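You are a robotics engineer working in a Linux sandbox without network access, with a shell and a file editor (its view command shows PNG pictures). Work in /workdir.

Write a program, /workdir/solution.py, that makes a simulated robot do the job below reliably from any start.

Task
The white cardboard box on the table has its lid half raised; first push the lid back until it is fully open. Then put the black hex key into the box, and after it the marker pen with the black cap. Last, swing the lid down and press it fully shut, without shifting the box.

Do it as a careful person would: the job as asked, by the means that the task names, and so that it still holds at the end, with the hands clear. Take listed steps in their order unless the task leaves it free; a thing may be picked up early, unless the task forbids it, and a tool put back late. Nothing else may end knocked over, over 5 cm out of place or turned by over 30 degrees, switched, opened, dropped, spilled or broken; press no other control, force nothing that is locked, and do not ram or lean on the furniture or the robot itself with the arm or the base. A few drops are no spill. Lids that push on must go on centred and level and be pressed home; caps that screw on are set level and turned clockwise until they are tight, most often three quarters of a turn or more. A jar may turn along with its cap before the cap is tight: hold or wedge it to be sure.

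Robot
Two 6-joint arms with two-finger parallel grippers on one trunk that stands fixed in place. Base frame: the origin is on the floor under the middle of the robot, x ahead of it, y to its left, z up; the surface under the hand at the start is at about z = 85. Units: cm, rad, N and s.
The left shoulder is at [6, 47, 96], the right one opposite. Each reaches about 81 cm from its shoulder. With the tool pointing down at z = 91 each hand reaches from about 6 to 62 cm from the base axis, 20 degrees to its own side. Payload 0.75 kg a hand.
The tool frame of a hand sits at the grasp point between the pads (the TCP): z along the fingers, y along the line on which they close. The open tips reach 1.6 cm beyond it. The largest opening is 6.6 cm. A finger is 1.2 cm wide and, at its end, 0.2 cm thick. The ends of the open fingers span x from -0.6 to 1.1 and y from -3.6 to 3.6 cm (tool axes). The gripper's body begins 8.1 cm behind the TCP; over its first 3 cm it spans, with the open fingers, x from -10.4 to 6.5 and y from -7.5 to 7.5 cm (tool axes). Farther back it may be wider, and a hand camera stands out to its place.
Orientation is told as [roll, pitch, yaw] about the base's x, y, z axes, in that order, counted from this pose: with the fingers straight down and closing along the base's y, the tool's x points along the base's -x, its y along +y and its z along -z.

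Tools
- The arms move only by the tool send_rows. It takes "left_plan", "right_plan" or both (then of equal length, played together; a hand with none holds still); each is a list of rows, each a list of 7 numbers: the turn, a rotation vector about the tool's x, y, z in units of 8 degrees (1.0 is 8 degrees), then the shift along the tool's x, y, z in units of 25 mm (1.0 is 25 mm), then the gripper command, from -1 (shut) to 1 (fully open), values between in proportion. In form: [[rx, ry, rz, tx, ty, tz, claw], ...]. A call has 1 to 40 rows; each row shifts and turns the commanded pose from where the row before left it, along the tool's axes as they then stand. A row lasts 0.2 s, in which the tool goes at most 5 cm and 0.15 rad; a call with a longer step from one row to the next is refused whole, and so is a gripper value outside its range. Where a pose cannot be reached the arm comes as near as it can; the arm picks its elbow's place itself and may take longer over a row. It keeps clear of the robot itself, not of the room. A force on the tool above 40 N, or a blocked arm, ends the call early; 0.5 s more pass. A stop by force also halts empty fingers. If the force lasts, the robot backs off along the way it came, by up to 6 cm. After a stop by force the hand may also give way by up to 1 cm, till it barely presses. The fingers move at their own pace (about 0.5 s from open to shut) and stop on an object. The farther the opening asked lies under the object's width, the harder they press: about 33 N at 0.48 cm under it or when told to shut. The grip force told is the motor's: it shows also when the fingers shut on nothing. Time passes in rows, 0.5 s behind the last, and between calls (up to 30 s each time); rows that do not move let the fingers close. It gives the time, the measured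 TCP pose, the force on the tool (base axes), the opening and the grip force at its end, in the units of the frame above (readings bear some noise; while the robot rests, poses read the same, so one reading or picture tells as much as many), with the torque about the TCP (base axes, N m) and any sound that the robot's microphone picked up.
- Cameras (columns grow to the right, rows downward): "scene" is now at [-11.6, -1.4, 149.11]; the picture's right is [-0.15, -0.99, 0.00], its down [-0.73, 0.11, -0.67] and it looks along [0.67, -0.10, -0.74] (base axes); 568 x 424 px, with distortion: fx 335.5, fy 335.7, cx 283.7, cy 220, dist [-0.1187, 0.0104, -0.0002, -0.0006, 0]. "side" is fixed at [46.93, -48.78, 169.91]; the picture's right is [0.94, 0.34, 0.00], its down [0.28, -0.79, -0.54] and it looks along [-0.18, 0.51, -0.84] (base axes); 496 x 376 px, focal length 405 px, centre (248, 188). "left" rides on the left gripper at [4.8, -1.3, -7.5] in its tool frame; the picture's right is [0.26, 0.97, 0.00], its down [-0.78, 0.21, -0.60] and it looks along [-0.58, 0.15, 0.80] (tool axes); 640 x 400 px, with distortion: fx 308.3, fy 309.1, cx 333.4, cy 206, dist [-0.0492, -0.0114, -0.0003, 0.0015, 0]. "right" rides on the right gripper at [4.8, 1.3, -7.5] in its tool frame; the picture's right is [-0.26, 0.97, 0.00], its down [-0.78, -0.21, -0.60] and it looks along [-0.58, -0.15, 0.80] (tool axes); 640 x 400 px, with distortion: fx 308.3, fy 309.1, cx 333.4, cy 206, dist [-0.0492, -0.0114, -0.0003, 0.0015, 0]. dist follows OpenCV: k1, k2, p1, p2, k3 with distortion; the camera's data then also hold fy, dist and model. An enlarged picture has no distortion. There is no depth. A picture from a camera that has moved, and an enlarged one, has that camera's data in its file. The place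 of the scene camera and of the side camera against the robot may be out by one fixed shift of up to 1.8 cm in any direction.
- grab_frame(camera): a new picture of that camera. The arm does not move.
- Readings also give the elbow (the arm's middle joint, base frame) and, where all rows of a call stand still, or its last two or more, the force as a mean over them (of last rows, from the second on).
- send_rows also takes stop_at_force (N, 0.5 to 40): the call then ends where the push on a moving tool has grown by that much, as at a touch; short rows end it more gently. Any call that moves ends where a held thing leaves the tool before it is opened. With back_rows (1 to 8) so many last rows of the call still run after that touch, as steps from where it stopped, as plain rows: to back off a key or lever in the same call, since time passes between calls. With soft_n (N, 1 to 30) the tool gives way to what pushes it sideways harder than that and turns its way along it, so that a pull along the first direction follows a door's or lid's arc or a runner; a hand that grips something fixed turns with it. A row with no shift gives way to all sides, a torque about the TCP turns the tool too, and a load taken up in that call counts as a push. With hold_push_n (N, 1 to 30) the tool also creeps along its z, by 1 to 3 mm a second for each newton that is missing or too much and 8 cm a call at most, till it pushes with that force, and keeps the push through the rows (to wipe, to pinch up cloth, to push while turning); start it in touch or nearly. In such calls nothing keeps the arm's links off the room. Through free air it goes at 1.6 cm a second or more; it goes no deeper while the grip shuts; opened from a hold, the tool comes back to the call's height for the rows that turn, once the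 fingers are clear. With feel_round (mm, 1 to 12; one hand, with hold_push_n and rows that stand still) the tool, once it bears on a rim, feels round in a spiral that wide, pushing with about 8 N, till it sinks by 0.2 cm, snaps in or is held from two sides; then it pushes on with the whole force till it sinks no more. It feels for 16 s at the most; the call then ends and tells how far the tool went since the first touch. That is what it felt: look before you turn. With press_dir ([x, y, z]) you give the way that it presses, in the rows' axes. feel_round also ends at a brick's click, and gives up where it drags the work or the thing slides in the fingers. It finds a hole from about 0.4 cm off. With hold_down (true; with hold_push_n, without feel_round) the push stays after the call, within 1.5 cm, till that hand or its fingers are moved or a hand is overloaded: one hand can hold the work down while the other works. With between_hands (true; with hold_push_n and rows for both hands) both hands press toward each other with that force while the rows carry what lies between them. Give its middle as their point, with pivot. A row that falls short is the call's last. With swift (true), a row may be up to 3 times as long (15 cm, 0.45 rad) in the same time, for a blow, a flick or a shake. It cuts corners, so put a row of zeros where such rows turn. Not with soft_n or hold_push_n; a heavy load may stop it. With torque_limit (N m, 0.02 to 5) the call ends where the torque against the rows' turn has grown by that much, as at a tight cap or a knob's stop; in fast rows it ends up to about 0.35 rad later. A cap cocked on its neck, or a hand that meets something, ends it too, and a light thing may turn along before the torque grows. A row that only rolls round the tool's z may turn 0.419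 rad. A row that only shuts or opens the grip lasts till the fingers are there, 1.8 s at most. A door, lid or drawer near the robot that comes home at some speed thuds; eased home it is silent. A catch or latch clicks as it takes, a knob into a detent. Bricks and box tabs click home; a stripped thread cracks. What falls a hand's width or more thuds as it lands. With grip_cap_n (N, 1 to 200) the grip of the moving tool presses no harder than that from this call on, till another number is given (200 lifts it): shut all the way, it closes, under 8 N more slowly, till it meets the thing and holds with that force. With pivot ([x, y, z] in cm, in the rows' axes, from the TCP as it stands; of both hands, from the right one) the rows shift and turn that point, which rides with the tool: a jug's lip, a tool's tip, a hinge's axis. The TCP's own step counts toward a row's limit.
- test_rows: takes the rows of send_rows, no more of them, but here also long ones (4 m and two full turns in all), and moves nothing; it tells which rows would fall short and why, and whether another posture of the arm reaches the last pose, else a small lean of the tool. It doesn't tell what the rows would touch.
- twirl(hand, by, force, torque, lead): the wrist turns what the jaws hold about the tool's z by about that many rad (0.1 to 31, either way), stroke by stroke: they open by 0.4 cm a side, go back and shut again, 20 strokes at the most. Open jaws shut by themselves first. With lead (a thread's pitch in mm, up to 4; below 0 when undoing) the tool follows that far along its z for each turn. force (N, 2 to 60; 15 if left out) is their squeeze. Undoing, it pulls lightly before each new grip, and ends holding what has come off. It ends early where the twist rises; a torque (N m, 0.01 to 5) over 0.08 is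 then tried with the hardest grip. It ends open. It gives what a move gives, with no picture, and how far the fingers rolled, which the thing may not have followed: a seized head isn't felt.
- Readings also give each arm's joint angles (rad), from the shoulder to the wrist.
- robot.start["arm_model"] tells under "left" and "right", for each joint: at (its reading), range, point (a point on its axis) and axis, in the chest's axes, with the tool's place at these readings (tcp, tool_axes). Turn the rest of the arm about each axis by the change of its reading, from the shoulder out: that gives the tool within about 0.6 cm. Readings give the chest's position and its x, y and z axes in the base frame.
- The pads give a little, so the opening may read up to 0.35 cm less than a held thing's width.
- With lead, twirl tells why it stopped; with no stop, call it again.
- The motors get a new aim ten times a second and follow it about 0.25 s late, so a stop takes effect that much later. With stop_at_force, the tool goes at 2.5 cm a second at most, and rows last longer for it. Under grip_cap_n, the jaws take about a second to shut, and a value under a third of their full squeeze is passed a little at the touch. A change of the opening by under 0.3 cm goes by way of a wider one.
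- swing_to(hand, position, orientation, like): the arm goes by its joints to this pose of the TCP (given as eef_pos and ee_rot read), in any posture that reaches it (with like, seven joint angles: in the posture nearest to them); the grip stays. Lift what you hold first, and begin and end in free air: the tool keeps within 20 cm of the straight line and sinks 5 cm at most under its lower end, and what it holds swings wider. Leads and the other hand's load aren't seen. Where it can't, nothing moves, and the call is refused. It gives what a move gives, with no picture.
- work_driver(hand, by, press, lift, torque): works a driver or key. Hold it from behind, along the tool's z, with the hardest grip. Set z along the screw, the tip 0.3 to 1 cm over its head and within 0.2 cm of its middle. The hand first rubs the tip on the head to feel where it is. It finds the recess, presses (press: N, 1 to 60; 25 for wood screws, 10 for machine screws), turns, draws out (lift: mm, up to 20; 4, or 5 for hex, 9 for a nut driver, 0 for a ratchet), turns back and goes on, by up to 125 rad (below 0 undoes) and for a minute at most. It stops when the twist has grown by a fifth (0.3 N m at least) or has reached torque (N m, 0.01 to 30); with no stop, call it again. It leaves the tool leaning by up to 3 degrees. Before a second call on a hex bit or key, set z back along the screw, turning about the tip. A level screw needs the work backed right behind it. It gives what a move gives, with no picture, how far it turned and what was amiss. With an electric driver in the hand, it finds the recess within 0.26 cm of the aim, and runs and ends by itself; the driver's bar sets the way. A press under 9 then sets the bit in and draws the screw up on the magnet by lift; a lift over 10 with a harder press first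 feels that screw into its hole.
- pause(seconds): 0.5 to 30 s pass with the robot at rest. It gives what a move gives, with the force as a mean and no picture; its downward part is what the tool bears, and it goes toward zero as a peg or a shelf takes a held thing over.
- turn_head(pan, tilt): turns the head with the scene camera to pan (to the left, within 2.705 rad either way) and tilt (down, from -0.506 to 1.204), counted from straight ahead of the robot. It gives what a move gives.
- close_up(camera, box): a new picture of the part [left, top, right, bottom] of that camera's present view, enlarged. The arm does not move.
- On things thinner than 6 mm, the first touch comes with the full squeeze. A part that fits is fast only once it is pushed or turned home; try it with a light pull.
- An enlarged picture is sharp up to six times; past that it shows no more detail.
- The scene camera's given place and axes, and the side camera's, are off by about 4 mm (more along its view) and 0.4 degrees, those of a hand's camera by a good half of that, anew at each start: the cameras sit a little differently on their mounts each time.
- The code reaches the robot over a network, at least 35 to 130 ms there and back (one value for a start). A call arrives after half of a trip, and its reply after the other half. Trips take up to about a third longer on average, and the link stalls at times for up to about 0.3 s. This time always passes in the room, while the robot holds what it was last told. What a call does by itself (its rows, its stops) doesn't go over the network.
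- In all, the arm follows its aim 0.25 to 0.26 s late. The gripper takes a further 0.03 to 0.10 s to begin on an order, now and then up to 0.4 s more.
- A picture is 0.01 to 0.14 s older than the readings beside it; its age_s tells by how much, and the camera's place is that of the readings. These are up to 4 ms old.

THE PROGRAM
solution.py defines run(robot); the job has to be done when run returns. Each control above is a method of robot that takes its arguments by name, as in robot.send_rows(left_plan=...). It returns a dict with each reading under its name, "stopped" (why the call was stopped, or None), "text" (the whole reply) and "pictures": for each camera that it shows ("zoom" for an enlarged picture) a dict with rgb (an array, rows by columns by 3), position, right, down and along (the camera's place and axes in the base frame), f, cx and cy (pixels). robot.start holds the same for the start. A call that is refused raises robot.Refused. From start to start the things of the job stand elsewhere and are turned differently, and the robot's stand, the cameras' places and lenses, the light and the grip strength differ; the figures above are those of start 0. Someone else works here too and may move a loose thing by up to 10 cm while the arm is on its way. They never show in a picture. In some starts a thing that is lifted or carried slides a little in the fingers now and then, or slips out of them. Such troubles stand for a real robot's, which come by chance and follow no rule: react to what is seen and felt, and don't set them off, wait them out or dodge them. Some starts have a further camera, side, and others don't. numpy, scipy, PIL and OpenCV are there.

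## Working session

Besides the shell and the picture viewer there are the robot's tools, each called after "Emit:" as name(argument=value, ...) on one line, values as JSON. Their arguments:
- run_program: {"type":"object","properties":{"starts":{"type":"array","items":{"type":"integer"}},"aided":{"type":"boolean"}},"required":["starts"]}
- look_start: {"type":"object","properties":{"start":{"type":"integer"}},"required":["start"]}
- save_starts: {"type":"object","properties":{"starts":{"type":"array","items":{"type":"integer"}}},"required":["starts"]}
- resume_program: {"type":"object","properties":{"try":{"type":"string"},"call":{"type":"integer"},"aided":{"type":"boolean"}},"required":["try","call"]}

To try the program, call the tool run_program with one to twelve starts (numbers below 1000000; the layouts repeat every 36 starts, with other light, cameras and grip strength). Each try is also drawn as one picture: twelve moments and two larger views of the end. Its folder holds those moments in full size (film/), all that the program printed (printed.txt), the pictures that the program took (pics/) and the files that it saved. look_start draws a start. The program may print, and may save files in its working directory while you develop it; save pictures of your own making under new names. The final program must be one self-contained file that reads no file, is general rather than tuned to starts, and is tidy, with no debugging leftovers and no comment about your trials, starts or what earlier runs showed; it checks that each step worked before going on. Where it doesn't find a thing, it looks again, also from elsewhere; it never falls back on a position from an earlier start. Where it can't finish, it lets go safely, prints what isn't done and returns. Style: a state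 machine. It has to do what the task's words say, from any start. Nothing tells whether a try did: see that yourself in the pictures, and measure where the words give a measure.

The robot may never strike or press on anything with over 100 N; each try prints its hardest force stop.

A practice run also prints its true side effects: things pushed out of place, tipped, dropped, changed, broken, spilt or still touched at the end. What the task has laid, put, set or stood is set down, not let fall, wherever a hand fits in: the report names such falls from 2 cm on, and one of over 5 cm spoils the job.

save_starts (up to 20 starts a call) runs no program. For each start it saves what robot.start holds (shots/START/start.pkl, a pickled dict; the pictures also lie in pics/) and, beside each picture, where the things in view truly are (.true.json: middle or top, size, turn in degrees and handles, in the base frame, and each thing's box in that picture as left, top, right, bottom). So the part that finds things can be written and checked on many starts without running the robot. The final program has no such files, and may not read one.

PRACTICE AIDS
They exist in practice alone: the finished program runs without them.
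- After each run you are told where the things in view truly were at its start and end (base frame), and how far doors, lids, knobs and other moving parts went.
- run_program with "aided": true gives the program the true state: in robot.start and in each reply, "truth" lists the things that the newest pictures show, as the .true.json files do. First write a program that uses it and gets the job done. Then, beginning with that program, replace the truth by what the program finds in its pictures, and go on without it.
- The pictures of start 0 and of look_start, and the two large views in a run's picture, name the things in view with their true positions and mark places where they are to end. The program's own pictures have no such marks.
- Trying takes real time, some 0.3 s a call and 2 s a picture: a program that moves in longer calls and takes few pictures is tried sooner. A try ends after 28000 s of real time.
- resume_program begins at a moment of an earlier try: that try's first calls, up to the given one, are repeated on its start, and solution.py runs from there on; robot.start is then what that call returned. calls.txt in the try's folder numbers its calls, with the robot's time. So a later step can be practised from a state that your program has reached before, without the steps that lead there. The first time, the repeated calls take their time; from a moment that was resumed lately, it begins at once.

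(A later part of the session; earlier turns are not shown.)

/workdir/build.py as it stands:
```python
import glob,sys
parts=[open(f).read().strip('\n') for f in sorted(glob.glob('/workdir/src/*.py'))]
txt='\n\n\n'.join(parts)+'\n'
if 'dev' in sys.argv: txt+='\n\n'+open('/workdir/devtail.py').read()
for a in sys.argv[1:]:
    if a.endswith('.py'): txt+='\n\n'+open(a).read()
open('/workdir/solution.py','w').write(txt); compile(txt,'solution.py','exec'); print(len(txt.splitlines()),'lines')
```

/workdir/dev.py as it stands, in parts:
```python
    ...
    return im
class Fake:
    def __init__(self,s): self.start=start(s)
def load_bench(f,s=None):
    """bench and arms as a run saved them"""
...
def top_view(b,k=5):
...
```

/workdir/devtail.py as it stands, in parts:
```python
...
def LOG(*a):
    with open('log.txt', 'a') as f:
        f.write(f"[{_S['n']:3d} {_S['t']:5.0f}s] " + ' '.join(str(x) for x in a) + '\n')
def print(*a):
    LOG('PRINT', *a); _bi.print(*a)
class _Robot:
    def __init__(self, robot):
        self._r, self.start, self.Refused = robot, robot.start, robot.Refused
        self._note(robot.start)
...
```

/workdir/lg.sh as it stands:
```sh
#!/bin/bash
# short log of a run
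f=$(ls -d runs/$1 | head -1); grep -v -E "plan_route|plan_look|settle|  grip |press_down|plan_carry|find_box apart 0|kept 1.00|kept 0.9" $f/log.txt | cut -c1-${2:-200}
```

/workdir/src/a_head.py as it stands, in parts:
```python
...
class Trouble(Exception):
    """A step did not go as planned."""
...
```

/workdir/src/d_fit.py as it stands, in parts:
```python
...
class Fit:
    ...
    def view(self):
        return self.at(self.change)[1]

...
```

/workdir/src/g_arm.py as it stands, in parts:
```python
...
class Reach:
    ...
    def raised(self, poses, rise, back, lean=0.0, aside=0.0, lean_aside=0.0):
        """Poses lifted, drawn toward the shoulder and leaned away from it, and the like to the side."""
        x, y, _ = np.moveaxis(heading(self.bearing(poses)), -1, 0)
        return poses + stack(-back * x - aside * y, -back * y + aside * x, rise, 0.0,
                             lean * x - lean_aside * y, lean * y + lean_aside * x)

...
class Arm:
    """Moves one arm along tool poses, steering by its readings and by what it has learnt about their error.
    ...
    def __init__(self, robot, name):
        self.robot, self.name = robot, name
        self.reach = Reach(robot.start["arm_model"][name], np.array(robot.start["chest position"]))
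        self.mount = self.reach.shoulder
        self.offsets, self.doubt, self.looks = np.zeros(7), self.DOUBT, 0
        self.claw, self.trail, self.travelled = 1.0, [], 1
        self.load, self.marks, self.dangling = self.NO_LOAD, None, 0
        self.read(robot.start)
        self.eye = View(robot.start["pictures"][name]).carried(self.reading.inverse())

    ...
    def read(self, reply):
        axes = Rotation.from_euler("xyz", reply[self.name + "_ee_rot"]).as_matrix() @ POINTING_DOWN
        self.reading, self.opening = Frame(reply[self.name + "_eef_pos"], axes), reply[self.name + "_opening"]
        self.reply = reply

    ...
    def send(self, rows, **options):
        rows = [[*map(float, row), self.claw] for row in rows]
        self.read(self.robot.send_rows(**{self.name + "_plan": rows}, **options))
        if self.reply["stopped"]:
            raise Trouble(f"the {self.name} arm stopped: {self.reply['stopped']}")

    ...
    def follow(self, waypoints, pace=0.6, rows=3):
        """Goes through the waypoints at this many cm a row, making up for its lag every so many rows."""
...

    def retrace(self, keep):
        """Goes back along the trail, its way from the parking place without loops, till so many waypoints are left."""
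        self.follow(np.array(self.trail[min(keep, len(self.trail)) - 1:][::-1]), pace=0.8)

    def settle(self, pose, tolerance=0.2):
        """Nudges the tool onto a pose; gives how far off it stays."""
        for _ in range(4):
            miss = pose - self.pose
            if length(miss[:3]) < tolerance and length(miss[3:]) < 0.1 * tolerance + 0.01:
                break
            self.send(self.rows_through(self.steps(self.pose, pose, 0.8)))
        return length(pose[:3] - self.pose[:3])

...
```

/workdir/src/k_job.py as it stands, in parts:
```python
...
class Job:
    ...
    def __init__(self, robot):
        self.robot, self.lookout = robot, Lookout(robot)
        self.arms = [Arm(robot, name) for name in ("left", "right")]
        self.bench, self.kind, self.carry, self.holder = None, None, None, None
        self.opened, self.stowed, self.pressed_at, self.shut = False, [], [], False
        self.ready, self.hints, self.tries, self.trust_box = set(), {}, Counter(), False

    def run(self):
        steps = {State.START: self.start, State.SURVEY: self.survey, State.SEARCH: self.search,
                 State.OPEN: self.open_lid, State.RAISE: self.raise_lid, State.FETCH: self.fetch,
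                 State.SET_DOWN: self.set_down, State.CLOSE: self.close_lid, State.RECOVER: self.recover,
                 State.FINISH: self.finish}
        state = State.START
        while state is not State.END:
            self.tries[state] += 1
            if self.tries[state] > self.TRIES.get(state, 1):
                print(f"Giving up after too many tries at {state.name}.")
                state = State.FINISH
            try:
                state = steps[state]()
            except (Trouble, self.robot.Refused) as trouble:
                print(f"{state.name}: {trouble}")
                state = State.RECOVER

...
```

```bash
cd /workdir && python - <<'E'
p='src/g_arm.py'; s=open(p).read()
old=s[s.index("    def retrace(self, keep):"):s.index("    def settle(self")]
new='''    def retrace(self, keep):
        """Goes back along the trail, its way from the parking place without loops, till so many waypoints are left.

        Each time that it is stopped on the way back, it keeps a cm closer to the shoulder.
        """
        keep = min(keep, len(self.trail))
        way = self.reach.raised(np.array(self.trail[keep - 1:][::-1]), 0.0, min(self.stopped_retreats, 3))
        self.stopped_retreats += 1
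        self.follow(way, pace=0.8)
        self.stopped_retreats, self.trail[keep:] = 0, []

'''
s=s.replace(old,new)
s=s.replace("self.claw, self.trail, self.travelled = 1.0, [], 1","self.claw, self.trail, self.travelled, self.stopped_retreats = 1.0, [], 1, 0")
s=s.replace('''raise Trouble(f"the {self.name} arm stopped: {self.reply['stopped']}")''','''raise Trouble(f"the {self.name} arm: {self.reply['stopped'][:100]}")''')
open(p,'w').write(s)
p='src/k_job.py'; s=open(p).read()
s=s.replace("except (Trouble, self.robot.Refused) as trouble:","except self.troubles as trouble:")
s=s.replace('''        self.arms = [Arm(robot, name) for name in ("left", "right")]
''','''        self.arms = [Arm(robot, name) for name in ("left", "right")]
        self.troubles = (Trouble, robot.Refused, ArithmeticError, LookupError, ValueError, cv2.error)
''')
open(p,'w').write(s)
p='dev.py'; s=open(p).read()
s=s.replace("class Fake:\n","class Fake:\n    class Refused(Exception): pass\n"); open(p,'w').write(s)
p='devtail.py'; s=open(p).read()
s=s.replace("    LOG('PRINT', *a); _bi.print(*a)\n","    LOG('PRINT', *a); _bi.print(*a)\n    import sys\n    if sys.exc_info()[0] not in (None, Trouble): LOG(_tb.format_exc())\n"); open(p,'w').write(s)
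E
python build.py dev; ls shots | tr '\n' ' '
```

```text
2015 lines
0 1 10 11 12 13 14 15 16 17 18 19 2 20 21 22 23 24 25 26 27 28 29 3 30 31 32 33 34 35 36 37 38 39 4 5 6 7 8 9 
```

Emit:
run_program(starts=[8,82,86,87,89,90], aided=true)

```text
start 8: the program ran to its end; ended at 1303 s after 899 calls; force stops 0; side effects: none; picture: runs/034_start8/film.png
truly, at the start (base frame, cm): box lid middle [47.5, 7.4, 99.7], turned to 74.9 degrees (shut 0.0, open 150.0); hex key middle [52.8, -29.9, 85.2], turned 91.0 degrees; toy box middle [51.3, 6.4, 89.3], turned 75.0 degrees; marker pen middle [48.5, -45.0, 85.9], turned -139.0 degrees; front right wheel middle [39.6, 48.7, 87.8], turned to 0.1 degrees (shut 0.0, open 360.0); bonnet screw middle [40.7, 45.0, 90.7], turned -91.0 degrees; car roof middle [45.4, 44.9, 93.3], turned -91.0 degrees; front right wheel middle [57.9, -27.7, 89.7], turned to 0.0 degrees (shut 0.0, open 360.0); toy car middle [44.1, 44.9, 90.4], turned -91.0 degrees
truly, at the end (base frame, cm): box lid middle [46.8, 7.5, 99.8], turned to 82.1 degrees (shut 0.0, open 150.0); hex key middle [50.9, 7.2, 85.6], turned 89.0 degrees; toy box middle [51.3, 6.3, 89.3], turned 75.0 degrees; marker pen middle [53.0, -53.2, 85.9], turned -139.0 degrees; car roof middle [45.4, 44.9, 93.3], turned -91.0 degrees; front left wheel middle [39.4, 41.3, 87.8], turned to 0.1 degrees (shut 0.0, open 360.0); toy car middle [44.1, 44.9, 90.4], turned -91.0 degrees; bonnet screw middle [43.5, 31.2, 90.7], turned -90.0 degrees; car roof middle [48.2, 31.1, 93.3], turned -90.0 degrees; roof screw middle [48.8, 31.1, 93.5], turned -90.0 degrees; rear left wheel middle [49.3, 41.2, 89.4], turned to 0.1 degrees (shut 0.0, open 360.0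); toy car middle [46.9, 31.2, 90.4], turned -90.0 degrees; front left wheel middle [42.3, 27.5, 87.8], turned to 0.1 degrees (shut 0.0, open 360.0); front left wheel middle [55.6, 41.1, 90.5], turned to 0.3 degrees (shut 0.0, open 360.0); car roof middle [61.5, 44.7, 95.9], turned -91.0 degrees; rear left wheel middle [52.2, 27.4, 89.4], turned to 0.1 degrees (shut 0.0, open 360.0)
truly, parts that move: box lid turns from 0 (shut) to 150 (open) degrees: 74.9 at the start, 74.9 to 150 on the way, 82.1 at the end; front right wheel turns from 0 (shut) to 360 (open) degrees: 0.1 at the start, 0.1 to 0.1 on the way, 0.1 at the end; front right wheel turns from 0 (shut) to 360 (open) degrees: 0 at the start, 0 to 0 on the way, 0 at the end; front right wheel turns from 0 (shut) to 360 (open) degrees: 0 at the start, 0 to 0.3 on the way, 0 at the end; front left wheel turns from 0 (shut) to 360 (open) degrees: 0.1 at the start, 0.1 to 0.3 on the way, 0.1 at the end; front right wheel turns from 0 (shut) to 360 (open) degrees: 0.1 at the start, 0.1 to 0.1 on the way, 0.1 at the end; rear left wheel turns from 0 (shut) to 360 (open) degrees: 0.1 at the start, 0.1 to 0.1 on the way, 0.1 at the end; front left wheel turns from 0 (shut) to 360 (open) degrees: 0.1 at the start, 0.1 to 0.1 on the way, 0.1 at the end
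FETCH: the box seems to have been moved
The hex key lies in the box.
FETCH: the marker pen is no longer under the hand
FETCH: the marker pen is not where it was
The marker pen was not found.
The marker pen was not found.
The marker pen was not found.
The marker pen was not found.
The marker pen was not found.
The marker pen was not found.
Giving up after too many tries at SEARCH.
Not done: putting the marker pen into the box, pressing the lid shut.

start 82: the program ran to its end; ended at 963 s after 666 calls; force stops 0; side effects: none; picture: runs/034_start82/film.png
truly, at the start (base frame, cm): box lid middle [51.3, -1.1, 99.7], turned to 74.9 degrees (shut 0.0, open 150.0); hex key middle [44.6, -14.4, 85.2], turned 149.0 degrees; toy box middle [53.3, 2.2, 89.3], turned 149.0 degrees; marker pen middle [41.3, -29.7, 85.9], turned 81.0 degrees; car roof middle [45.4, 49.9, 93.3], turned -91.0 degrees; front left wheel middle [39.4, 46.3, 87.8], turned to 0.1 degrees (shut 0.0, open 360.0); toy car middle [44.1, 49.9, 90.4], turned -91.0 degrees; bonnet screw middle [43.5, 36.2, 90.7], turned -90.0 degrees; car roof middle [48.2, 36.1, 93.3], turned -90.0 degrees; front right wheel middle [42.3, 39.9, 87.8], turned to 0.1 degrees (shut 0.0, open 360.0); rear left wheel middle [49.3, 46.2, 89.4], turned to 0.1 degrees (shut 0.0, open 360.0); toy car middle [46.9, 36.2, 90.4], turned -90.0 degrees; front left wheel middle [42.3, 32.5, 87.8], turned to 0.1 degrees (shut 0.0, open 360.0); rear right wheel middle [52.2, 39.8, 89.4], turned to 0.1 degrees (shut 0.0, open 360.0); front left wheel middle [55.6, 46.1, 90.5], turned to 0.3 degrees (shut 0.0, open 360.0); car roof middle [61.5, 49.7, 95.9], turned -91.0 degrees
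truly, at the end (base frame, cm): box lid middle [53.5, 2.3, 93.6], turned to -0.0 degrees (shut 0.0, open 150.0); hex key middle [50.3, 2.3, 85.6], turned 159.0 degrees; toy box middle [53.2, 1.8, 89.3], turned 152.0 degrees; marker pen middle [52.5, 2.1, 86.5], turned -33.0 degrees; car roof middle [45.4, 49.9, 93.3], turned -91.0 degrees; front left wheel middle [39.4, 46.3, 87.8], turned to 0.1 degrees (shut 0.0, open 360.0); toy car middle [44.1, 49.9, 90.4], turned -91.0 degrees; car roof middle [48.2, 36.1, 93.3], turned -90.0 degrees; rear left wheel middle [49.3, 46.2, 89.4], turned to 0.1 degrees (shut 0.0, open 360.0); toy car middle [46.9, 36.2, 90.4], turned -90.0 degrees; front left wheel middle [42.3, 32.5, 87.8], turned to 0.1 degrees (shut 0.0, open 360.0); front left wheel middle [55.6, 46.1, 90.5], turned to 0.3 degrees (shut 0.0, open 360.0); car roof middle [61.5, 49.7, 95.9], turned -91.0 degrees; rear left wheel middle [52.2, 32.4, 89.4], turned to 0.1 degrees (shut 0.0, open 360.0); toy car middle [60.2, 49.7, 93.0], turned -91.0 degrees; front left wheel middle [58.5, 32.5, 90.5], turned to 0.3 degrees (shut 0.0, open 360.0)
truly, parts that move: box lid turns from 0 (shut) to 150 (open) degrees: 74.9 at the start, -0 to 150 on the way, -0 at the end; front left wheel turns from 0 (shut) to 360 (open) degrees: 0.1 at the start, 0.1 to 0.1 on the way, 0.1 at the end; front right wheel turns from 0 (shut) to 360 (open) degrees: 0.1 at the start, 0 to 0.3 on the way, 0 at the end; rear left wheel turns from 0 (shut) to 360 (open) degrees: 0.1 at the start, 0 to 0.1 on the way, 0.1 at the end; front left wheel turns from 0 (shut) to 360 (open) degrees: 0.1 at the start, 0.1 to 0.1 on the way, 0.1 at the end; rear right wheel turns from 0 (shut) to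 360 (open) degrees: 0.1 at the start, 0 to 0.1 on the way, 0 at the end; front left wheel turns from 0 (shut) to 360 (open) degrees: 0.3 at the start, 0.3 to 0.3 on the way, 0.3 at the end; rear left wheel turns from 0 (shut) to 360 (open) degrees: 0.1 at the start, 0.1 to 0.1 on the way, 0.1 at the end
The hex key lies in the box.
FETCH: the fingers missed the marker pen
The marker pen lies in the box.
Done: key and pen are in the box, its lid is shut.

start 86: the program ran to its end; ended at 1188 s after 803 calls; force stops 0; side effects: none; picture: runs/034_start86/film.png
truly, at the start (base frame, cm): box lid middle [41.7, 16.8, 99.7], turned to 74.9 degrees (shut 0.0, open 150.0); hex key middle [44.1, -7.4, 85.2], turned 138.0 degrees; toy box middle [44.7, 14.2, 89.3], turned 49.0 degrees; marker pen middle [38.6, -28.2, 85.9], turned -66.0 degrees; front left wheel middle [42.3, 37.5, 87.8], turned to 0.1 degrees (shut 0.0, open 360.0); car roof middle [48.2, 41.1, 93.3], turned -90.0 degrees; toy car middle [46.9, 41.2, 90.4], turned -90.0 degrees; rear left wheel middle [52.2, 37.4, 89.4], turned to 0.1 degrees (shut 0.0, open 360.0); front right wheel middle [57.9, -17.7, 89.7], turned to 0.0 degrees (shut 0.0, open 360.0); front left wheel middle [58.5, 37.5, 90.5], turned to 0.3 degrees (shut 0.0, open 360.0); car roof middle [64.7, -14.4, 94.1], turned -35.0 degrees; front left wheel middle [39.4, 51.3, 87.8], turned to 0.1 degrees (shut 0.0, open 360.0); rear right wheel middle [63.6, -9.5, 89.7], turned to 0.0 degrees (shut 0.0, open 360.0); car roof middle [45.4, 54.9, 93.3], turned -91.0 degrees; toy car middle [63.7, -15.8, 91.5], turned -35.0 degrees; car roof middle [64.3, 41.1, 95.9], turned -90.0 degrees
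truly, at the end (base frame, cm): box lid middle [44.9, 14.2, 93.6], turned to -0.0 degrees (shut 0.0, open 150.0); hex key middle [44.5, 11.7, 85.6], turned 60.0 degrees; toy box middle [44.5, 14.6, 89.3], turned 47.0 degrees; marker pen middle [44.8, 14.7, 86.7], turned 44.0 degrees; car roof middle [45.4, 54.9, 93.3], turned -91.0 degrees; bonnet screw middle [40.7, 55.0, 90.7], turned -91.0 degrees; bonnet screw middle [43.5, 41.2, 90.7], turned -90.0 degrees; car roof middle [48.2, 41.1, 93.3], turned -90.0 degrees; roof screw middle [48.8, 41.1, 93.5], turned -90.0 degrees; front left wheel middle [39.4, 51.3, 87.8], turned to 0.1 degrees (shut 0.0, open 360.0); toy car middle [44.1, 54.9, 90.4], turned -91.0 degrees; front left wheel middle [42.3, 37.5, 87.8], turned to 0.1 degrees (shut 0.0, open 360.0); toy car middle [46.9, 41.2, 90.4], turned -90.0 degrees; rear left wheel middle [49.3, 51.2, 89.4], turned to 0.1 degrees (shut 0.0, open 360.0); rear left wheel middle [52.2, 37.4, 89.4], turned to 0.1 degrees (shut 0.0, open 360.0); front left wheel middle [55.6, 51.1, 90.5], turned to 0.3 degrees (shut 0.0, open 360.0)
truly, parts that move: box lid turns from 0 (shut) to 150 (open) degrees: 74.9 at the start, -0 to 150 on the way, -0 at the end; front left wheel turns from 0 (shut) to 360 (open) degrees: 0.1 at the start, 0.1 to 0.1 on the way, 0.1 at the end; rear left wheel turns from 0 (shut) to 360 (open) degrees: 0.1 at the start, 0.1 to 0.1 on the way, 0.1 at the end; front right wheel turns from 0 (shut) to 360 (open) degrees: 0 at the start, 0 to 0 on the way, 0 at the end; front left wheel turns from 0 (shut) to 360 (open) degrees: 0.3 at the start, 0.3 to 0.3 on the way, 0.3 at the end; front left wheel turns from 0 (shut) to 360 (open) degrees: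 0.1 at the start, 0.1 to 0.1 on the way, 0.1 at the end; rear right wheel turns from 0 (shut) to 360 (open) degrees: 0 at the start, 0 to 0 on the way, 0 at the end; rear left wheel turns from 0 (shut) to 360 (open) degrees: 0.1 at the start, 0.1 to 0.1 on the way, 0.1 at the end
FETCH: the hex key is no longer under the hand
SET_DOWN: the right arm: stopped in row 1 (right hand): the held thing left the tool; the commanded pose is now the measured 
SET_DOWN: the left arm: stopped in row 1 (left hand): the held thing left the tool; the commanded pose is now the measured o
The hex key lies in the box.
The marker pen lies in the box.
Done: key and pen are in the box, its lid is shut.

start 87: the program ran to its end; ended at 876 s after 594 calls; force stops 0; side effects: none; picture: runs/034_start87/film.png
truly, at the start (base frame, cm): box lid middle [53.1, 4.3, 99.7], turned to 74.9 degrees (shut 0.0, open 150.0); hex key middle [41.4, -20.6, 85.2], turned -109.0 degrees; toy box middle [50.4, 7.2, 89.3], turned -137.0 degrees; marker pen middle [48.7, -49.1, 85.9], turned -128.0 degrees; front right wheel middle [57.9, -27.7, 89.7], turned to 0.0 degrees (shut 0.0, open 360.0); car roof middle [45.4, 44.9, 93.3], turned -91.0 degrees; car roof middle [64.7, -24.4, 94.1], turned -35.0 degrees; front right wheel middle [39.6, 48.7, 87.8], turned to 0.1 degrees (shut 0.0, open 360.0); rear right wheel middle [63.6, -19.5, 89.7], turned to 0.0 degrees (shut 0.0, open 360.0); toy car middle [63.7, -25.8, 91.5], turned -35.0 degrees; toy car middle [44.1, 44.9, 90.4], turned -91.0 degrees; front left wheel middle [39.4, 41.3, 87.8], turned to 0.1 degrees (shut 0.0, open 360.0); rear right wheel middle [49.5, 48.5, 89.4], turned to 0.1 degrees (shut 0.0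, open 360.0)
truly, at the end (base frame, cm): box lid middle [50.1, 7.3, 93.6], turned to -0.0 degrees (shut 0.0, open 150.0); hex key middle [49.0, 5.3, 85.6], turned -138.0 degrees; toy box middle [50.5, 6.9, 89.3], turned -137.0 degrees; marker pen middle [51.1, 6.2, 86.6], turned 41.0 degrees; car roof middle [45.4, 44.9, 93.3], turned -91.0 degrees; front left wheel middle [39.4, 41.3, 87.8], turned to 0.1 degrees (shut 0.0, open 360.0); toy car middle [44.1, 44.9, 90.4], turned -91.0 degrees; car roof middle [48.2, 31.1, 93.3], turned -90.0 degrees; rear left wheel middle [49.3, 41.2, 89.4], turned to 0.1 degrees (shut 0.0, open 360.0); toy car middle [46.9, 31.1, 90.4], turned -90.0 degrees; front left wheel middle [42.3, 27.5, 87.8], turned to 0.1 degrees (shut 0.0, open 360.0); front left wheel middle [55.6, 41.1, 90.5], turned to 0.3 degrees (shut 0.0, open 360.0); car roof middle [61.5, 44.7, 95.9], turned -91.0 degrees; toy car middle [60.2, 44.7, 93.0], turned -91.0 degrees; rear left wheel middle [52.2, 27.4, 89.4], turned to 0.1 degrees (shut 0.0, open 360.0); front left wheel middle [58.5, 27.5, 90.5], turned to 0.3 degrees (shut 0.0, open 360.0)
truly, parts that move: box lid turns from 0 (shut) to 150 (open) degrees: 74.9 at the start, -0 to 150 on the way, -0 at the end; front right wheel turns from 0 (shut) to 360 (open) degrees: 0 at the start, 0 to 0 on the way, 0 at the end; front right wheel turns from 0 (shut) to 360 (open) degrees: 0.1 at the start, 0.1 to 0.1 on the way, 0.1 at the end; rear right wheel turns from 0 (shut) to 360 (open) degrees: 0 at the start, 0 to 0 on the way, 0 at the end; front left wheel turns from 0 (shut) to 360 (open) degrees: 0.1 at the start, 0 to 0.1 on the way, 0.1 at the end; rear right wheel turns from 0 (shut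) to 360 (open) degrees: 0.1 at the start, 0.1 to 0.1 on the way, 0.1 at the end; front right wheel turns from 0 (shut) to 360 (open) degrees: 0 at the start, 0 to 0.1 on the way, 0 at the end; rear right wheel turns from 0 (shut) to 360 (open) degrees: 0 at the start, 0 to 0.1 on the way, 0 at the end
FETCH: the hex key is no longer under the hand
The hex key lies in the box.
The marker pen lies in the box.
Done: key and pen are in the box, its lid is shut.

start 89: the program ran to its end; ended at 687 s after 496 calls; force stops 0; side effects: none; picture: runs/034_start89/film.png
truly, at the start (base frame, cm): box lid middle [48.1, 4.6, 99.7], turned to 74.9 degrees (shut 0.0, open 150.0); hex key middle [38.0, -6.9, 85.2], turned 7.0 degrees; toy box middle [46.3, 8.1, 89.3], turned -153.0 degrees; marker pen middle [43.1, -29.5, 85.9], turned -136.0 degrees; car roof middle [40.4, 54.9, 93.3], turned -91.0 degrees; front right wheel middle [34.6, 58.7, 87.8], turned to 0.1 degrees (shut 0.0, open 360.0); toy car middle [39.1, 54.9, 90.4], turned -91.0 degrees; front left wheel middle [34.4, 51.3, 87.8], turned to 0.1 degrees (shut 0.0, open 360.0); rear right wheel middle [44.4, 58.5, 89.4], turned to 0.1 degrees (shut 0.0, open 360.0); rear left wheel middle [44.3, 51.2, 89.4], turned to 0.1 degrees (shut 0.0, open 360.0); front right wheel middle [50.8, 58.5, 90.5], turned to 0.3 degrees (shut 0.0, open 360.0); front right wheel middle [37.3, 44.9, 87.8], turned to 0.1 degrees (shut 0.0, open 360.0); bonnet screw middle [38.5, 41.2, 90.7], turned -90.0 degrees; front right wheel middle [52.9, -17.7, 89.7], turned to 0.0 degrees (shut 0.0, open 360.0); car roof middle [43.2, 41.1, 93.3], turned -90.0 degrees; front left wheel middle [50.6, 51.1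, 90.5], turned to 0.3 degrees (shut 0.0, open 360.0)
truly, at the end (base frame, cm): box lid middle [46.0, 8.6, 93.6], turned to -0.0 degrees (shut 0.0, open 150.0); hex key middle [45.5, 9.1, 85.6], turned 15.0 degrees; toy box middle [46.3, 8.1, 89.3], turned -153.0 degrees; marker pen middle [46.6, 8.2, 86.8], turned 25.0 degrees; car roof middle [40.4, 54.9, 93.3], turned -91.0 degrees; car roof middle [43.2, 41.1, 93.3], turned -90.0 degrees; front left wheel middle [34.4, 51.3, 87.8], turned to 0.1 degrees (shut 0.0, open 360.0); toy car middle [39.1, 54.9, 90.4], turned -91.0 degrees; toy car middle [41.9, 41.2, 90.4], turned -90.0 degrees; front left wheel middle [37.3, 37.5, 87.8], turned to 0.1 degrees (shut 0.0, open 360.0); rear left wheel middle [44.3, 51.2, 89.4], turned to 0.1 degrees (shut 0.0, open 360.0); rear left wheel middle [47.2, 37.4, 89.4], turned to 0.1 degrees (shut 0.0, open 360.0); front left wheel middle [50.6, 51.1, 90.5], turned to 0.3 degrees (shut 0.0, open 360.0); car roof middle [56.5, 54.7, 95.9], turned -91.0 degrees; front left wheel middle [53.5, 37.5, 90.5], turned to 0.3 degrees (shut 0.0, open 360.0); toy car middle [55.2, 54.7, 93.0], turned -91.0 degrees
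truly, parts that move: box lid turns from 0 (shut) to 150 (open) degrees: 74.9 at the start, -0 to 150 on the way, -0 at the end; front right wheel turns from 0 (shut) to 360 (open) degrees: 0.1 at the start, 0.1 to 0.1 on the way, 0.1 at the end; front left wheel turns from 0 (shut) to 360 (open) degrees: 0.1 at the start, 0.1 to 0.1 on the way, 0.1 at the end; rear right wheel turns from 0 (shut) to 360 (open) degrees: 0.1 at the start, 0 to 0.1 on the way, 0 at the end; rear left wheel turns from 0 (shut) to 360 (open) degrees: 0.1 at the start, 0.1 to 0.1 on the way, 0.1 at the end; front right wheel turns from 0 (shut) to 360 (open) degrees: 0.3 at the start, 0.3 to 0.3 on the way, 0.3 at the end; front right wheel turns from 0 (shut) to 360 (open) degrees: 0.1 at the start, 0.1 to 0.1 on the way, 0.1 at the end; front right wheel turns from 0 (shut) to 360 (open) degrees: 0 at the start, 0 to 0 on the way, 0 at the end
The hex key lies in the box.
The marker pen lies in the box.
Done: key and pen are in the box, its lid is shut.

start 90: the program ran to its end; ended at 651 s after 478 calls; force stops 0; side effects: none; picture: runs/034_start90/film.png
truly, at the start (base frame, cm): box lid middle [48.8, 2.1, 99.7], turned to 74.9 degrees (shut 0.0, open 150.0); hex key middle [47.1, -21.9, 85.2], turned 178.0 degrees; toy box middle [48.3, -1.8, 89.3], turned -8.0 degrees; marker pen middle [39.6, -38.6, 85.9], turned -128.0 degrees; car roof middle [40.4, 44.9, 93.3], turned -91.0 degrees; roof screw middle [41.0, 44.9, 93.5], turned -91.0 degrees; bonnet screw middle [35.7, 45.0, 90.7], turned -91.0 degrees; toy car middle [39.1, 44.9, 90.4], turned -91.0 degrees; front left wheel middle [34.4, 41.3, 87.8], turned to 0.1 degrees (shut 0.0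, open 360.0); car roof middle [43.2, 31.1, 93.3], turned -90.0 degrees; rear left wheel middle [44.3, 41.2, 89.4], turned to 0.1 degrees (shut 0.0, open 360.0); bonnet screw middle [38.5, 31.2, 90.7], turned -90.0 degrees; front right wheel middle [37.3, 34.9, 87.8], turned to 0.1 degrees (shut 0.0, open 360.0); car roof middle [56.5, 44.7, 95.9], turned -91.0 degrees; toy car middle [41.9, 31.1, 90.4], turned -90.0 degrees; front left wheel middle [50.6, 41.1, 90.5], turned to 0.3 degrees (shut 0.0, open 360.0)
truly, at the end (base frame, cm): box lid middle [48.1, -2.5, 93.6], turned to -0.0 degrees (shut 0.0, open 150.0); hex key middle [45.6, 0.4, 85.6], turned 172.0 degrees; toy box middle [48.2, -1.9, 89.3], turned -8.0 degrees; marker pen middle [46.3, 0.2, 86.5], turned -170.0 degrees; car roof middle [40.4, 44.9, 93.3], turned -91.0 degrees; toy car middle [39.1, 44.9, 90.4], turned -91.0 degrees; front left wheel middle [34.4, 41.3, 87.8], turned to 0.1 degrees (shut 0.0, open 360.0); car roof middle [43.2, 31.1, 93.3], turned -90.0 degrees; rear left wheel middle [44.3, 41.2, 89.4], turned to 0.1 degrees (shut 0.0, open 360.0); toy car middle [41.9, 31.1, 90.4], turned -90.0 degrees; front left wheel middle [50.6, 41.1, 90.5], turned to 0.3 degrees (shut 0.0, open 360.0); car roof middle [56.5, 44.7, 95.9], turned -91.0 degrees; front left wheel middle [37.3, 27.5, 87.8], turned to 0.1 degrees (shut 0.0, open 360.0); toy car middle [55.2, 44.7, 93.0], turned -91.0 degrees; rear left wheel middle [47.2, 27.4, 89.4], turned to 0.1 degrees (shut 0.0, open 360.0); car roof middle [59.3, 31.1, 95.9], turned -90.0 degrees
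truly, parts that move: box lid turns from 0 (shut) to 150 (open) degrees: 74.9 at the start, -0 to 150 on the way, -0 at the end; front left wheel turns from 0 (shut) to 360 (open) degrees: 0.1 at the start, 0.1 to 0.1 on the way, 0.1 at the end; rear left wheel turns from 0 (shut) to 360 (open) degrees: 0.1 at the start, 0.1 to 0.1 on the way, 0.1 at the end; front right wheel turns from 0 (shut) to 360 (open) degrees: 0.1 at the start, 0 to 0.1 on the way, 0 at the end; front left wheel turns from 0 (shut) to 360 (open) degrees: 0.3 at the start, 0.3 to 0.3 on the way, 0.3 at the end; front right wheel turns from 0 (shut) to 360 (open) degrees: 0.1 at the start, 0.1 to 0.1 on the way, 0.1 at the end; front right wheel turns from 0 (shut) to 360 (open) degrees: 0 at the start, 0 to 0 on the way, 0 at the end; front left wheel turns from 0 (shut) to 360 (open) degrees: 0.1 at the start, 0.1 to 0.1 on the way, 0.1 at the end
SET_DOWN: the right arm: stopped in row 1 (right hand): the held thing left the tool; the commanded pose is now the measured 
The hex key lies in the box.
The marker pen lies in the box.
Done: key and pen are in the box, its lid is shut.
```

```bash
cd /workdir; bash lg.sh 034_start8 190 | sed -n 1,200p | grep -v -E "learn|calibrate" | awk 'NR<=110'
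```

```text
[  0     0s] start ========== cpu 0
[  8    12s] survey ========== cpu 0
[ 10    12s]   measure_box box [50.23  7.74] yaw 74.4 lid 73.9 | err [-1.07  1.34] -0.6 true lid 74.9 q 0.86 cam [ 0.01 -0.   -0.   -0.   -0.   -0.35] (1.0s)
[ 11    12s]   find marker pen [ 46.69 -42.94] yaw 220 side 1 sc 0.95 | err [-1.81  2.06] -1 z 85.9 (0.6s)
[ 12    12s]   find hex key [ 52.79 -28.24] yaw 89 side 1 sc 1.00 | err [-1.56  1.63] -2 z 85.2 (0.7s)
[ 12    12s] next_action marker pen [ 46.69 -42.94] yaw 220 side 1 sc 0.95 | err [-1.81  2.06] -1 z 85.9 ; hex key [ 52.79 -28.24] yaw 89 side 1 sc 1.00 | err [-1.56  1.63] -2 z 85.2
[ 12    12s]   plan hex key lid 150 rl cost 5.48 grip [0.6  0.3  0.06 2.85] spot [ 37.58 -11.37] (10.3s)
[ 12    12s]   plan hex key lid 74 r'r cost 6.41 grip [0.69 0.3  0.01 2.21] spot [ 49.27 -33.17] (17.7s)
[ 12    12s]   plan marker pen lid 150 rl cost 4.40 grip [0.71 0.08 0.03 1.69] spot [ 38.97 -10.94] (11.6s)
[ 12    12s]   plan marker pen lid 74 r'l cost 4.47 grip [0.78 0.15 0.01 1.93] spot [ 38.74 -10.83] (14.2s)
[ 12    12s] open_lid ========== cpu 58
[ 12    12s]   plan_stroke right to 135 cost 0.47 open 0.0 n [ 1.23  0.07  1.02 -7.8   9.07  0.39  0.28 -0.38 -0.25] (1.7s)
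[ 62   115s] survey ========== cpu 82
[ 72   127s]   measure_box box [50.15  7.75] yaw 74.5 lid 149.7 | err [-1.15  1.35] -0.5 true lid 150.0 q 0.74 cam [ 0. -0. -0.  0.  0.  0.] (0.7s)
[ 73   127s]   find marker pen [ 46.67 -42.97] yaw 220 side 1 sc 0.95 | err [-1.83  2.03] -1 z 85.9 (0.7s)
[ 74   127s]   find hex key [ 52.73 -28.27] yaw 90 side 1 sc 1.00 | err [-1.62  1.61] -1 z 85.2 (0.8s)
[ 74   127s] next_action marker pen [ 46.67 -42.97] yaw 220 side 1 sc 0.95 | err [-1.83  2.03] -1 z 85.9 ; hex key [ 52.73 -28.27] yaw 90 side 1 sc 1.00 | err [-1.62  1.61] -1 z 85.2
[ 74   127s]   plan hex key lid 150 rl cost 5.98 grip [0.84 0.4  0.03 2.92] spot [ 40.38 -12.77] (12.1s)
[ 74   127s] fetch ========== cpu 99
[ 85   158s]   look_for hex key [ 53.06 -28.31] yaw 90 side 1 sc 1.00 | err [-1.29  1.57] -1 z 85.2 (0.1s)
[ 94   170s]   find_again hex key [ 53.1  -28.35] yaw 90 side 1 sc 1.00 | err [-1.25  1.52] -1 z 85.2 (0.0s)
[ 94   170s]   line_up [ 0.   -0.08  0.    0.01] (0.1s)
[ 99   179s]   height right -0.00 (0.0s)
[103   184s]   watch_load marks 1076 (0.0s)
[106   188s] set_down ========== cpu 105
[133   216s]   height right 0.24 (0.0s)
[137   221s] survey ========== cpu 115
[151   239s]   measure_box box [50.14  7.75] yaw 74.5 lid 149.7 | err [-1.16  1.35] -0.5 true lid 150.0 q 0.75 cam [ 0. -0. -0.  0. -0.  0.] (0.6s)
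[152   239s]   find marker pen [ 46.67 -42.94] yaw 220 side 1 sc 0.95 | err [-1.83  2.06] -1 z 85.9 (0.6s)
[153   239s]   find hex key [ 40.67 -12.28] yaw 119 side 1 sc 1.00 | err [-1.37  1.44] -1 z 85.2 (0.6s)
[153   239s] next_action marker pen [ 46.67 -42.94] yaw 220 side 1 sc 0.95 | err [-1.83  2.06] -1 z 85.9 ; hex key [ 40.67 -12.28] yaw 119 side 1 sc 1.00 | err [-1.37  1.44] -1 z 85.2
[153   239s]   plan hex key lid 150 l cost 2.94 grip [ 0.92  0.53 -0.04  1.45] spot [52.41  8.81] (3.7s)
[153   239s] fetch ========== cpu 122
[184   291s]   find_box apart 4.0 q 0.30 seen 0.51 (1.1s)
[184   291s] PRINT FETCH: the box seems to have been moved
[184   291s] recover ========== cpu 144
[184   291s] survey ========== cpu 144
[194   304s]   measure_box box [50.15  7.75] yaw 74.5 lid 149.7 | err [-1.15  1.35] -0.5 true lid 150.0 q 0.75 cam [ 0. -0.  0.  0.  0.  0.] (0.6s)
[195   304s]   find marker pen [ 46.68 -42.92] yaw 220 side 1 sc 0.95 | err [-1.82  2.08] -1 z 85.9 (0.7s)
[196   304s]   find hex key [ 40.6  -12.17] yaw 120 side 1 sc 1.00 | err [-1.44  1.55] 0 z 85.2 (0.6s)
[196   304s] next_action marker pen [ 46.68 -42.92] yaw 220 side 1 sc 0.95 | err [-1.82  2.08] -1 z 85.9 ; hex key [ 40.6  -12.17] yaw 120 side 1 sc 1.00 | err [-1.44  1.55] 0 z 85.2
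[196   304s]   plan hex key lid 150 l cost 4.08 grip [ 0.97  0.59 -0.11  1.36] spot [51.85  8.25] (18.9s)
[196   304s] fetch ========== cpu 167
[210   345s]   look_for hex key [ 41.16 -11.98] yaw 120 side 1 sc 1.00 | err [-0.88  1.75] 0 z 85.2 (0.1s)
[218   357s]   find_again hex key [ 41.55 -12.31] yaw 121 side 1 sc 1.00 | err [-0.49  1.41] 1 z 85.2 (0.0s)
[218   357s]   line_up [0.12 0.07 0.   0.01] (0.1s)
[227   367s]   height left 0.36 (0.0s)
[231   372s]   watch_load marks 2285 (0.0s)
[234   376s] set_down ========== cpu 172
[282   426s]   look_for hex key [51.58  8.78] yaw 88 side 1 sc 0.95 | err [-0.87  1.61] -1 z 85.6 (0.1s)
[282   426s] PRINT The hex key lies in the box.
[282   426s] survey ========== cpu 181
[292   439s]   measure_box box [50.1   7.63] yaw 74.4 lid 149.7 | err [-1.1   1.33] -0.6 true lid 150.0 q 0.75 cam [ 0. -0. -0.  0. -0.  0.] (0.7s)
[293   439s]   find marker pen [ 46.66 -42.92] yaw 220 side 1 sc 0.95 | err [-1.84  2.08] -1 z 85.9 (0.6s)
[293   439s] next_action marker pen [ 46.66 -42.92] yaw 220 side 1 sc 0.95 | err [-1.84  2.08] -1 z 85.9
[293   439s]   plan marker pen lid 150 rl cost 5.26 grip [ 0.75  0.14 -0.04  0.9 ] spot [ 38.83 -12.01] (10.0s)
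[293   439s] fetch ========== cpu 194
[302   464s]   look_for marker pen [ 47.38 -43.51] yaw 221 side 1 sc 0.99 | err [-1.12  1.49] -0 z 85.9 (0.1s)
[309   474s]   find_again None (0.0s)
[309   474s] PRINT FETCH: the marker pen is no longer under the hand
[309   474s] recover ========== cpu 197
[309   474s] survey ========== cpu 197
[320   487s]   measure_box box [50.11  7.63] yaw 74.4 lid 149.7 | err [-1.09  1.33] -0.6 true lid 150.0 q 0.75 cam [ 0. -0. -0.  0. -0.  0.] (0.5s)
[321   487s]   find None (0.8s)
[321   487s] next_action marker pen [ 47.38 -43.51] yaw 221 side 1 sc 0.99 | err [-5.62  9.69] -0 z 85.9
[321   487s]   plan marker pen lid 150 r cost 6.20 grip [ 0.56 -0.53  0.27  0.36] spot [50.61  6.23] (8.4s)
[321   487s] fetch ========== cpu 209
[340   525s]   look_for None (0.1s)
[340   525s] PRINT FETCH: the marker pen is not where it was
[340   525s] recover ========== cpu 211
[340   525s] survey ========== cpu 211
[350   537s]   measure_box box [50.11  7.63] yaw 74.4 lid 149.7 | err [-1.09  1.33] -0.6 true lid 150.0 q 0.74 cam [ 0. -0.  0.  0.  0.  0.] (0.6s)
[351   537s]   find None (1.0s)
[351   537s] next_action 
[351   537s] search ========== cpu 215
[363   557s]   look_for None (0.2s)
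[386   592s]   look_for None (0.2s)
[403   616s]   look_for None (0.1s)
[410   627s]   look_for None (0.2s)
[416   633s]   look_for None (0.2s)
[427   646s]   look_for None (0.2s)
[427   646s] PRINT The marker pen was not found.
[427   646s] raise_lid ========== cpu 250
[427   646s]   plan_stroke right to 85 cost 0.46 open 0.0 n [ 2.92  1.   -0.05 -8.6   9.06 -0.03 -0.01  0.07 -0.76] (1.5s)
[471   709s] survey ========== cpu 264
[482   723s]   measure_box box [50.17  7.62] yaw 74.3 lid 81.5 | err [-1.13  1.32] -0.7 true lid 82.1 q 0.86 cam [ 0. -0.  0.  0.  0.  0.] (0.9s)
[483   723s]   find None (0.9s)
[483   723s] next_action 
[483   723s] search ========== cpu 268
[498   746s]   look_for None (0.2s)
[507   759s]   look_for None (0.2s)
[526   788s]   look_for None (0.2s)
[537   802s]   look_for None (0.2s)
[542   810s]   look_for None (0.2s)
[553   823s]   look_for None (0.2s)
[553   823s] PRINT The marker pen was not found.
[553   823s] survey ========== cpu 299
[560   832s]   measure_box box [50.17  7.62] yaw 74.3 lid 81.4 | err [-1.13  1.32] -0.7 true lid 82.1 q 0.87 cam [ 0. -0.  0.  0.  0.  0.] (0.8s)
[561   832s]   find None (0.8s)
[561   832s] next_action 
[561   832s] search ========== cpu 302
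[574   852s]   look_for None (0.2s)
[597   887s]   look_for None (0.2s)
[614   912s]   look_for None (0.3s)
[621   923s]   look_for None (0.2s)
[626   929s]   look_for None (0.2s)
[630   933s]   look_for None (0.2s)
[642   947s]   look_for None (0.3s)
[642   947s] PRINT The marker pen was not found.
[642   947s] survey ========== cpu 339
```

```bash
cd /workdir && python - <<'E'
from dev import *
fs=sorted(glob.glob('runs/034_start8/pics/*_scene.png')); print([f.split('/')[-1][:3] for f in fs][60:120])
b,arms=load_bench('runs/034_start8/bench_351.pkl')
im=cv2.resize(b.view.rgb[...,::-1],None,fx=2,fy=2,interpolation=cv2.INTER_CUBIC)
tv=top_view(b,5); 
out=np.zeros((848+500,1136,3),np.uint8); out[:848]=im; out[848:,:850]=tv
cv2.imwrite('v.png',out)
E
cat src/e_things.py
```

```text
['432', '451', '464', '466', '470', '472', '475', '477', '479', '506', '516', '518', '520', '522', '525', '527', '529', '531', '547', '549', '553', '555', '557', '559', '561', '575', '577', '584', '594', '596', '598', '601', '603', '605', '607', '609', '611', '613', '615', '617', '619', '621', '636', '638', '641', '643', '664', '666', '673', '683', '685', '687', '689', '692', '694', '696', '698', '700', '715', '717']
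# ---------------------------------------------------------------- the key and the pen

def strokes_of(lines, count):
    """Evenly spaced points on lines given as (x, y) to (x, y), in the plane z = 0."""
    ends = np.array(lines, float)
    return np.pad(np.linspace(ends[:, :2], ends[:, 2:], count, axis=1), ((0, 0), (0, 0), (0, 1)))


class Kind:
    """The shape and looks of a long thing, as lines in its own frame: x along it, z up as it lies."""

    def __init__(self, name, radius, core, black, blank, handles, most_roll, sides):
        self.name, self.radius, self.most_roll, self.sides = name, radius, most_roll, sides
        self.handles = strokes_of(handles, 2)
        self.core = strokes_of(core, 6).reshape(-1, 3)
        self.black, self.blank = strokes_of(black, 6), strokes_of(blank, 6)


KEY = Kind("hex key", 0.25,
           core=[(-4.5, 0, -0.5, 0), (0.5, 0, 4.5, 0), (4.5, 0.6, 4.5, 3.1)],
           black=[(-4.5, 0, -2, 0), (-1.5, 0, 1, 0), (1.5, 0, 4, 0), (4.5, 0.8, 4.5, 3.1)],
           blank=[(-4.5, -0.7, 0, -0.7), (0.5, -0.7, 4.5, -0.7), (-4.5, 0.7, -1, 0.7), (-0.5, 0.7, 3.2, 0.7),
                  (-5.2, 0, -6.2, 0), (5.2, 0, 5.2, 3.2), (3.8, 1.1, 3.8, 3.2), (4.5, 3.9, 4.5, 4.9)],
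           handles=[(-3.0, 0, 2.3, 0), (4.5, 1.9, 4.5, 2.3)], most_roll=0.22, sides=(1, -1))
PEN = Kind("marker pen", 0.9,
           core=[(-5.85, 0, -0.5, 0), (0.5, 0, 5.85, 0)],
           black=[(2.3, 0.6, 6.4, 0.6), (2.3, -0.6, 6.4, -0.6), (2.3, 0, 6.4, 0), (-6.35, -0.45, -6.35, 0.45)],
           blank=[(-5.5, 0.3, 1.5, 0.3), (-5.5, -0.3, 1.5, -0.3), (1.4, -0.5, 1.4, 0.5), (2.3, 1.7, 6.5, 1.7),
                  (2.3, -1.7, 6.5, -1.7), (8.9, -1, 8.9, 1), (-8.9, -1, -8.9, 1), (-7.5, 1.7, -5, 1.7),
                  (-7.5, -1.7, -5, -1.7)],
           handles=[(-3.0, 0, 0.5, 0)], most_roll=0.45, sides=(1,))


class Thing:
    """A key or pen where it lies; side tells which way up, likeness how well a picture bore it out."""

    def __init__(self, kind, x, y, yaw, side, likeness=1.0):
        self.kind, self.yaw, self.side, self.likeness = kind, yaw, side, likeness
        self.frame = Frame((x, y, TABLE + kind.radius), about(UP, yaw))
        self.core = kind.core * (1, side, 1)
        self.points = self.frame.to_world(self.core)

    def cover(self, view, margin):
        return view.cover(self.points, np.full(len(self.points), self.kind.radius + margin))

    def surroundings(self):
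        """Points on the thing and just round it, all of which a look at it should take in."""
        return self.frame.to_world(self.kind.blank[:, [0, -1]].reshape(-1, 3) * (1.1, 1.3 * self.side, 1))


class Shades:
    """A picture laid flat over a patch of the table, to seek a kind of thing: how black and blank each place is."""

    PER_CM = 8

    def __init__(self, kind, view, hidden, bench, middle, half):
        self.kind, self.low, box = kind, middle[:2] - half, bench.box
        steps = np.arange(0, 2 * half, 1 / self.PER_CM)
        places = stack(self.low[0] + steps[:, None], self.low[1] + steps, TABLE + kind.radius)
        pixels, x = view.project(places), places[:, :1, 0]
        self.on_table = (x > bench.edge - 0.5) & (x < bench.FARTHEST)
        if kind is KEY and PEN in bench.things:
            hidden = hidden | bench.things[PEN].cover(view, 0.3)
        behind = box.hides(box.to_local(places[2::4, 2::4]), box.to_local(view.position))
        behind = cv2.resize(behind.astype(np.uint8), pixels.shape[:2], interpolation=cv2.INTER_NEAREST)
        self.known = view.lookup(view.valid & ~hidden, pixels, False) & ~grow(behind, 2)
        rgb = cv2.GaussianBlur(sample(view.rgb, pixels).astype(np.float32), (0, 0), 0.8)
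        rgb /= 1 + np.percentile(rgb[self.known][::7] if self.known.any() else rgb[0], 75, axis=0).astype(np.float32)
        most, least = rgb.max(axis=2), rgb.min(axis=2)
        ground = cv2.morphologyEx(cv2.blur(most, (5, 5)), cv2.MORPH_CLOSE, np.ones((3 * self.PER_CM + 1,) * 2))
        # Along the table's metal rim the ground comes in long stripes, and the dark ones tell nothing.
        stripes = cv2.morphologyEx(cv2.erode(most, np.ones((3, 1))), cv2.MORPH_CLOSE, np.ones((1, 13 * self.PER_CM + 1)))
        ground = np.where(x < bench.front + 1, np.minimum(ground, stripes), ground)
        self.known &= (x >= bench.front + 1) | (ground > 0.45)
        ground = np.clip(ground, 0.4, 1.0)
        self.black = np.clip((0.9 - most / ground) / 0.55, 0, 1)
        self.blank = np.clip((least / ground - 0.35) / 0.5, 0, 1)

    def _read(self, image, points):
        """For each stroke of points: its mean where it can be seen, and how much of it can."""
        cells = np.rint((points - self.low) * self.PER_CM).astype(int).clip(0, len(image) - 1)
        seen = self.known[cells[..., 0], cells[..., 1]]
        total = (image[cells[..., 0], cells[..., 1]] * seen).sum(axis=-1)
        return np.where(seen.sum(axis=-1) > 1, total / np.maximum(seen.sum(axis=-1), 1), 0.8), seen.mean(axis=-1)

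    def match(self, side, guesses, whole=True):
        """How well guesses of (x, y, yaw, scale) fit, from 0 to 1; if whole, most of the thing has to be in sight."""
        x, y, yaw, scale = guesses.T[..., None, None]
        c, s = scale * np.cos(yaw), scale * np.sin(yaw)
        (black, seen), (blank, seen_around) = (
            self._read(image, stack(x + c * p[..., 0] - s * side * p[..., 1], y + s * p[..., 0] + c * side * p[..., 1]))
            for image, p in ((self.black, self.kind.black), (self.blank, self.kind.blank)))
        black = (black.mean(axis=1) + black.min(axis=1)) / 2
        blank = (blank.mean(axis=1) + np.sort(blank, axis=1)[:, 1]) / 2
        unseen = np.maximum(0.8 - seen.mean(axis=1), 0) + np.maximum(0.5 - seen.min(axis=1), 0)
        unseen += np.maximum(0.6 - seen_around.mean(axis=1), 0)
        return (black + blank) / 4 + np.minimum(black, blank) / 2 - 1.5 * unseen * whole

    def guesses(self, side):
        """Poses that put the thing's first black stroke on a black place with bare surroundings."""
        bare = cv2.blur(np.where(self.known, self.blank, 0.7).astype(np.float32), (5 * self.PER_CM,) * 2)
        likely = self.known & self.on_table & (self.black > 0.4) & (bare > 0.45)
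        places = self.low + 2 * np.argwhere(likely[::2, ::2]) / self.PER_CM
        places = places[::1 + len(places) // 2500]
        yaws = np.radians(np.arange(0, 360, 4))
        middles = places[:, None] - apply(about(UP, yaws), self.kind.black[0].mean(axis=0) * (1, side, 1))[:, :2]
        return stack(middles[..., 0], middles[..., 1], yaws, 1.0).reshape(-1, 4)

    def refined(self, side, guess, room, whole=True):
        """The thing that fits best within some room round a guess."""
        (x, y, yaw, _), cost = optimise(lambda pool: -self.match(side, pool, whole), np.c_[guess - room, guess + room],
                                        1200, guess)
        return Thing(self.kind, x, y, yaw, side, -cost)


def find_again(thing, view, hidden, bench):
    """The thing as a picture from close by shows it, if what can be seen of it agrees with it lying about there."""
    shades = Shades(thing.kind, view, hidden, bench, thing.frame.position, 12)
    guess = np.array([*thing.frame.position[:2], thing.yaw, 1])
    found = shades.refined(thing.side, guess, np.array([1.5, 1.5, 0.1, 0.1]), whole=False)
    return found if found.likeness > 0.75 else None


def find_thing(kind, view, hidden, bench, middle, half, least):
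    """The thing, if the picture shows it lying within this far of a place on the table or in the box."""
    shades, found = Shades(kind, view, hidden, bench, middle, half), []
    for side in kind.sides:
        guesses = shades.guesses(side)
        if len(guesses):
            fits = [shades.match(side, part) for part in np.array_split(guesses, 1 + len(guesses) // 9000)]
            found.append(shades.refined(side, guesses[np.concatenate(fits).argmax()], np.array([0.7, 0.7, 0.1, 0.1])))
    best = max(found, key=lambda thing: thing.likeness, default=None)
    if best is None or best.likeness < least:
        return None
    # The markings lie on the side that faces the camera, so they seem shifted along the thing.
    sight = best.frame.to_local(view.position[None])[0]
    x, y, _ = best.frame.position + best.frame.axes[:, 0] * 0.8 * kind.radius * sight[0] / length(sight[1:])
    return Thing(kind, x, y, best.yaw, best.side, best.likeness)Traceback (most recent call last):
  File "<stdin>", line 6, in <module>
ValueError: could not broadcast input array from shape (944,1232,3) into shape (848,1136,3)
```

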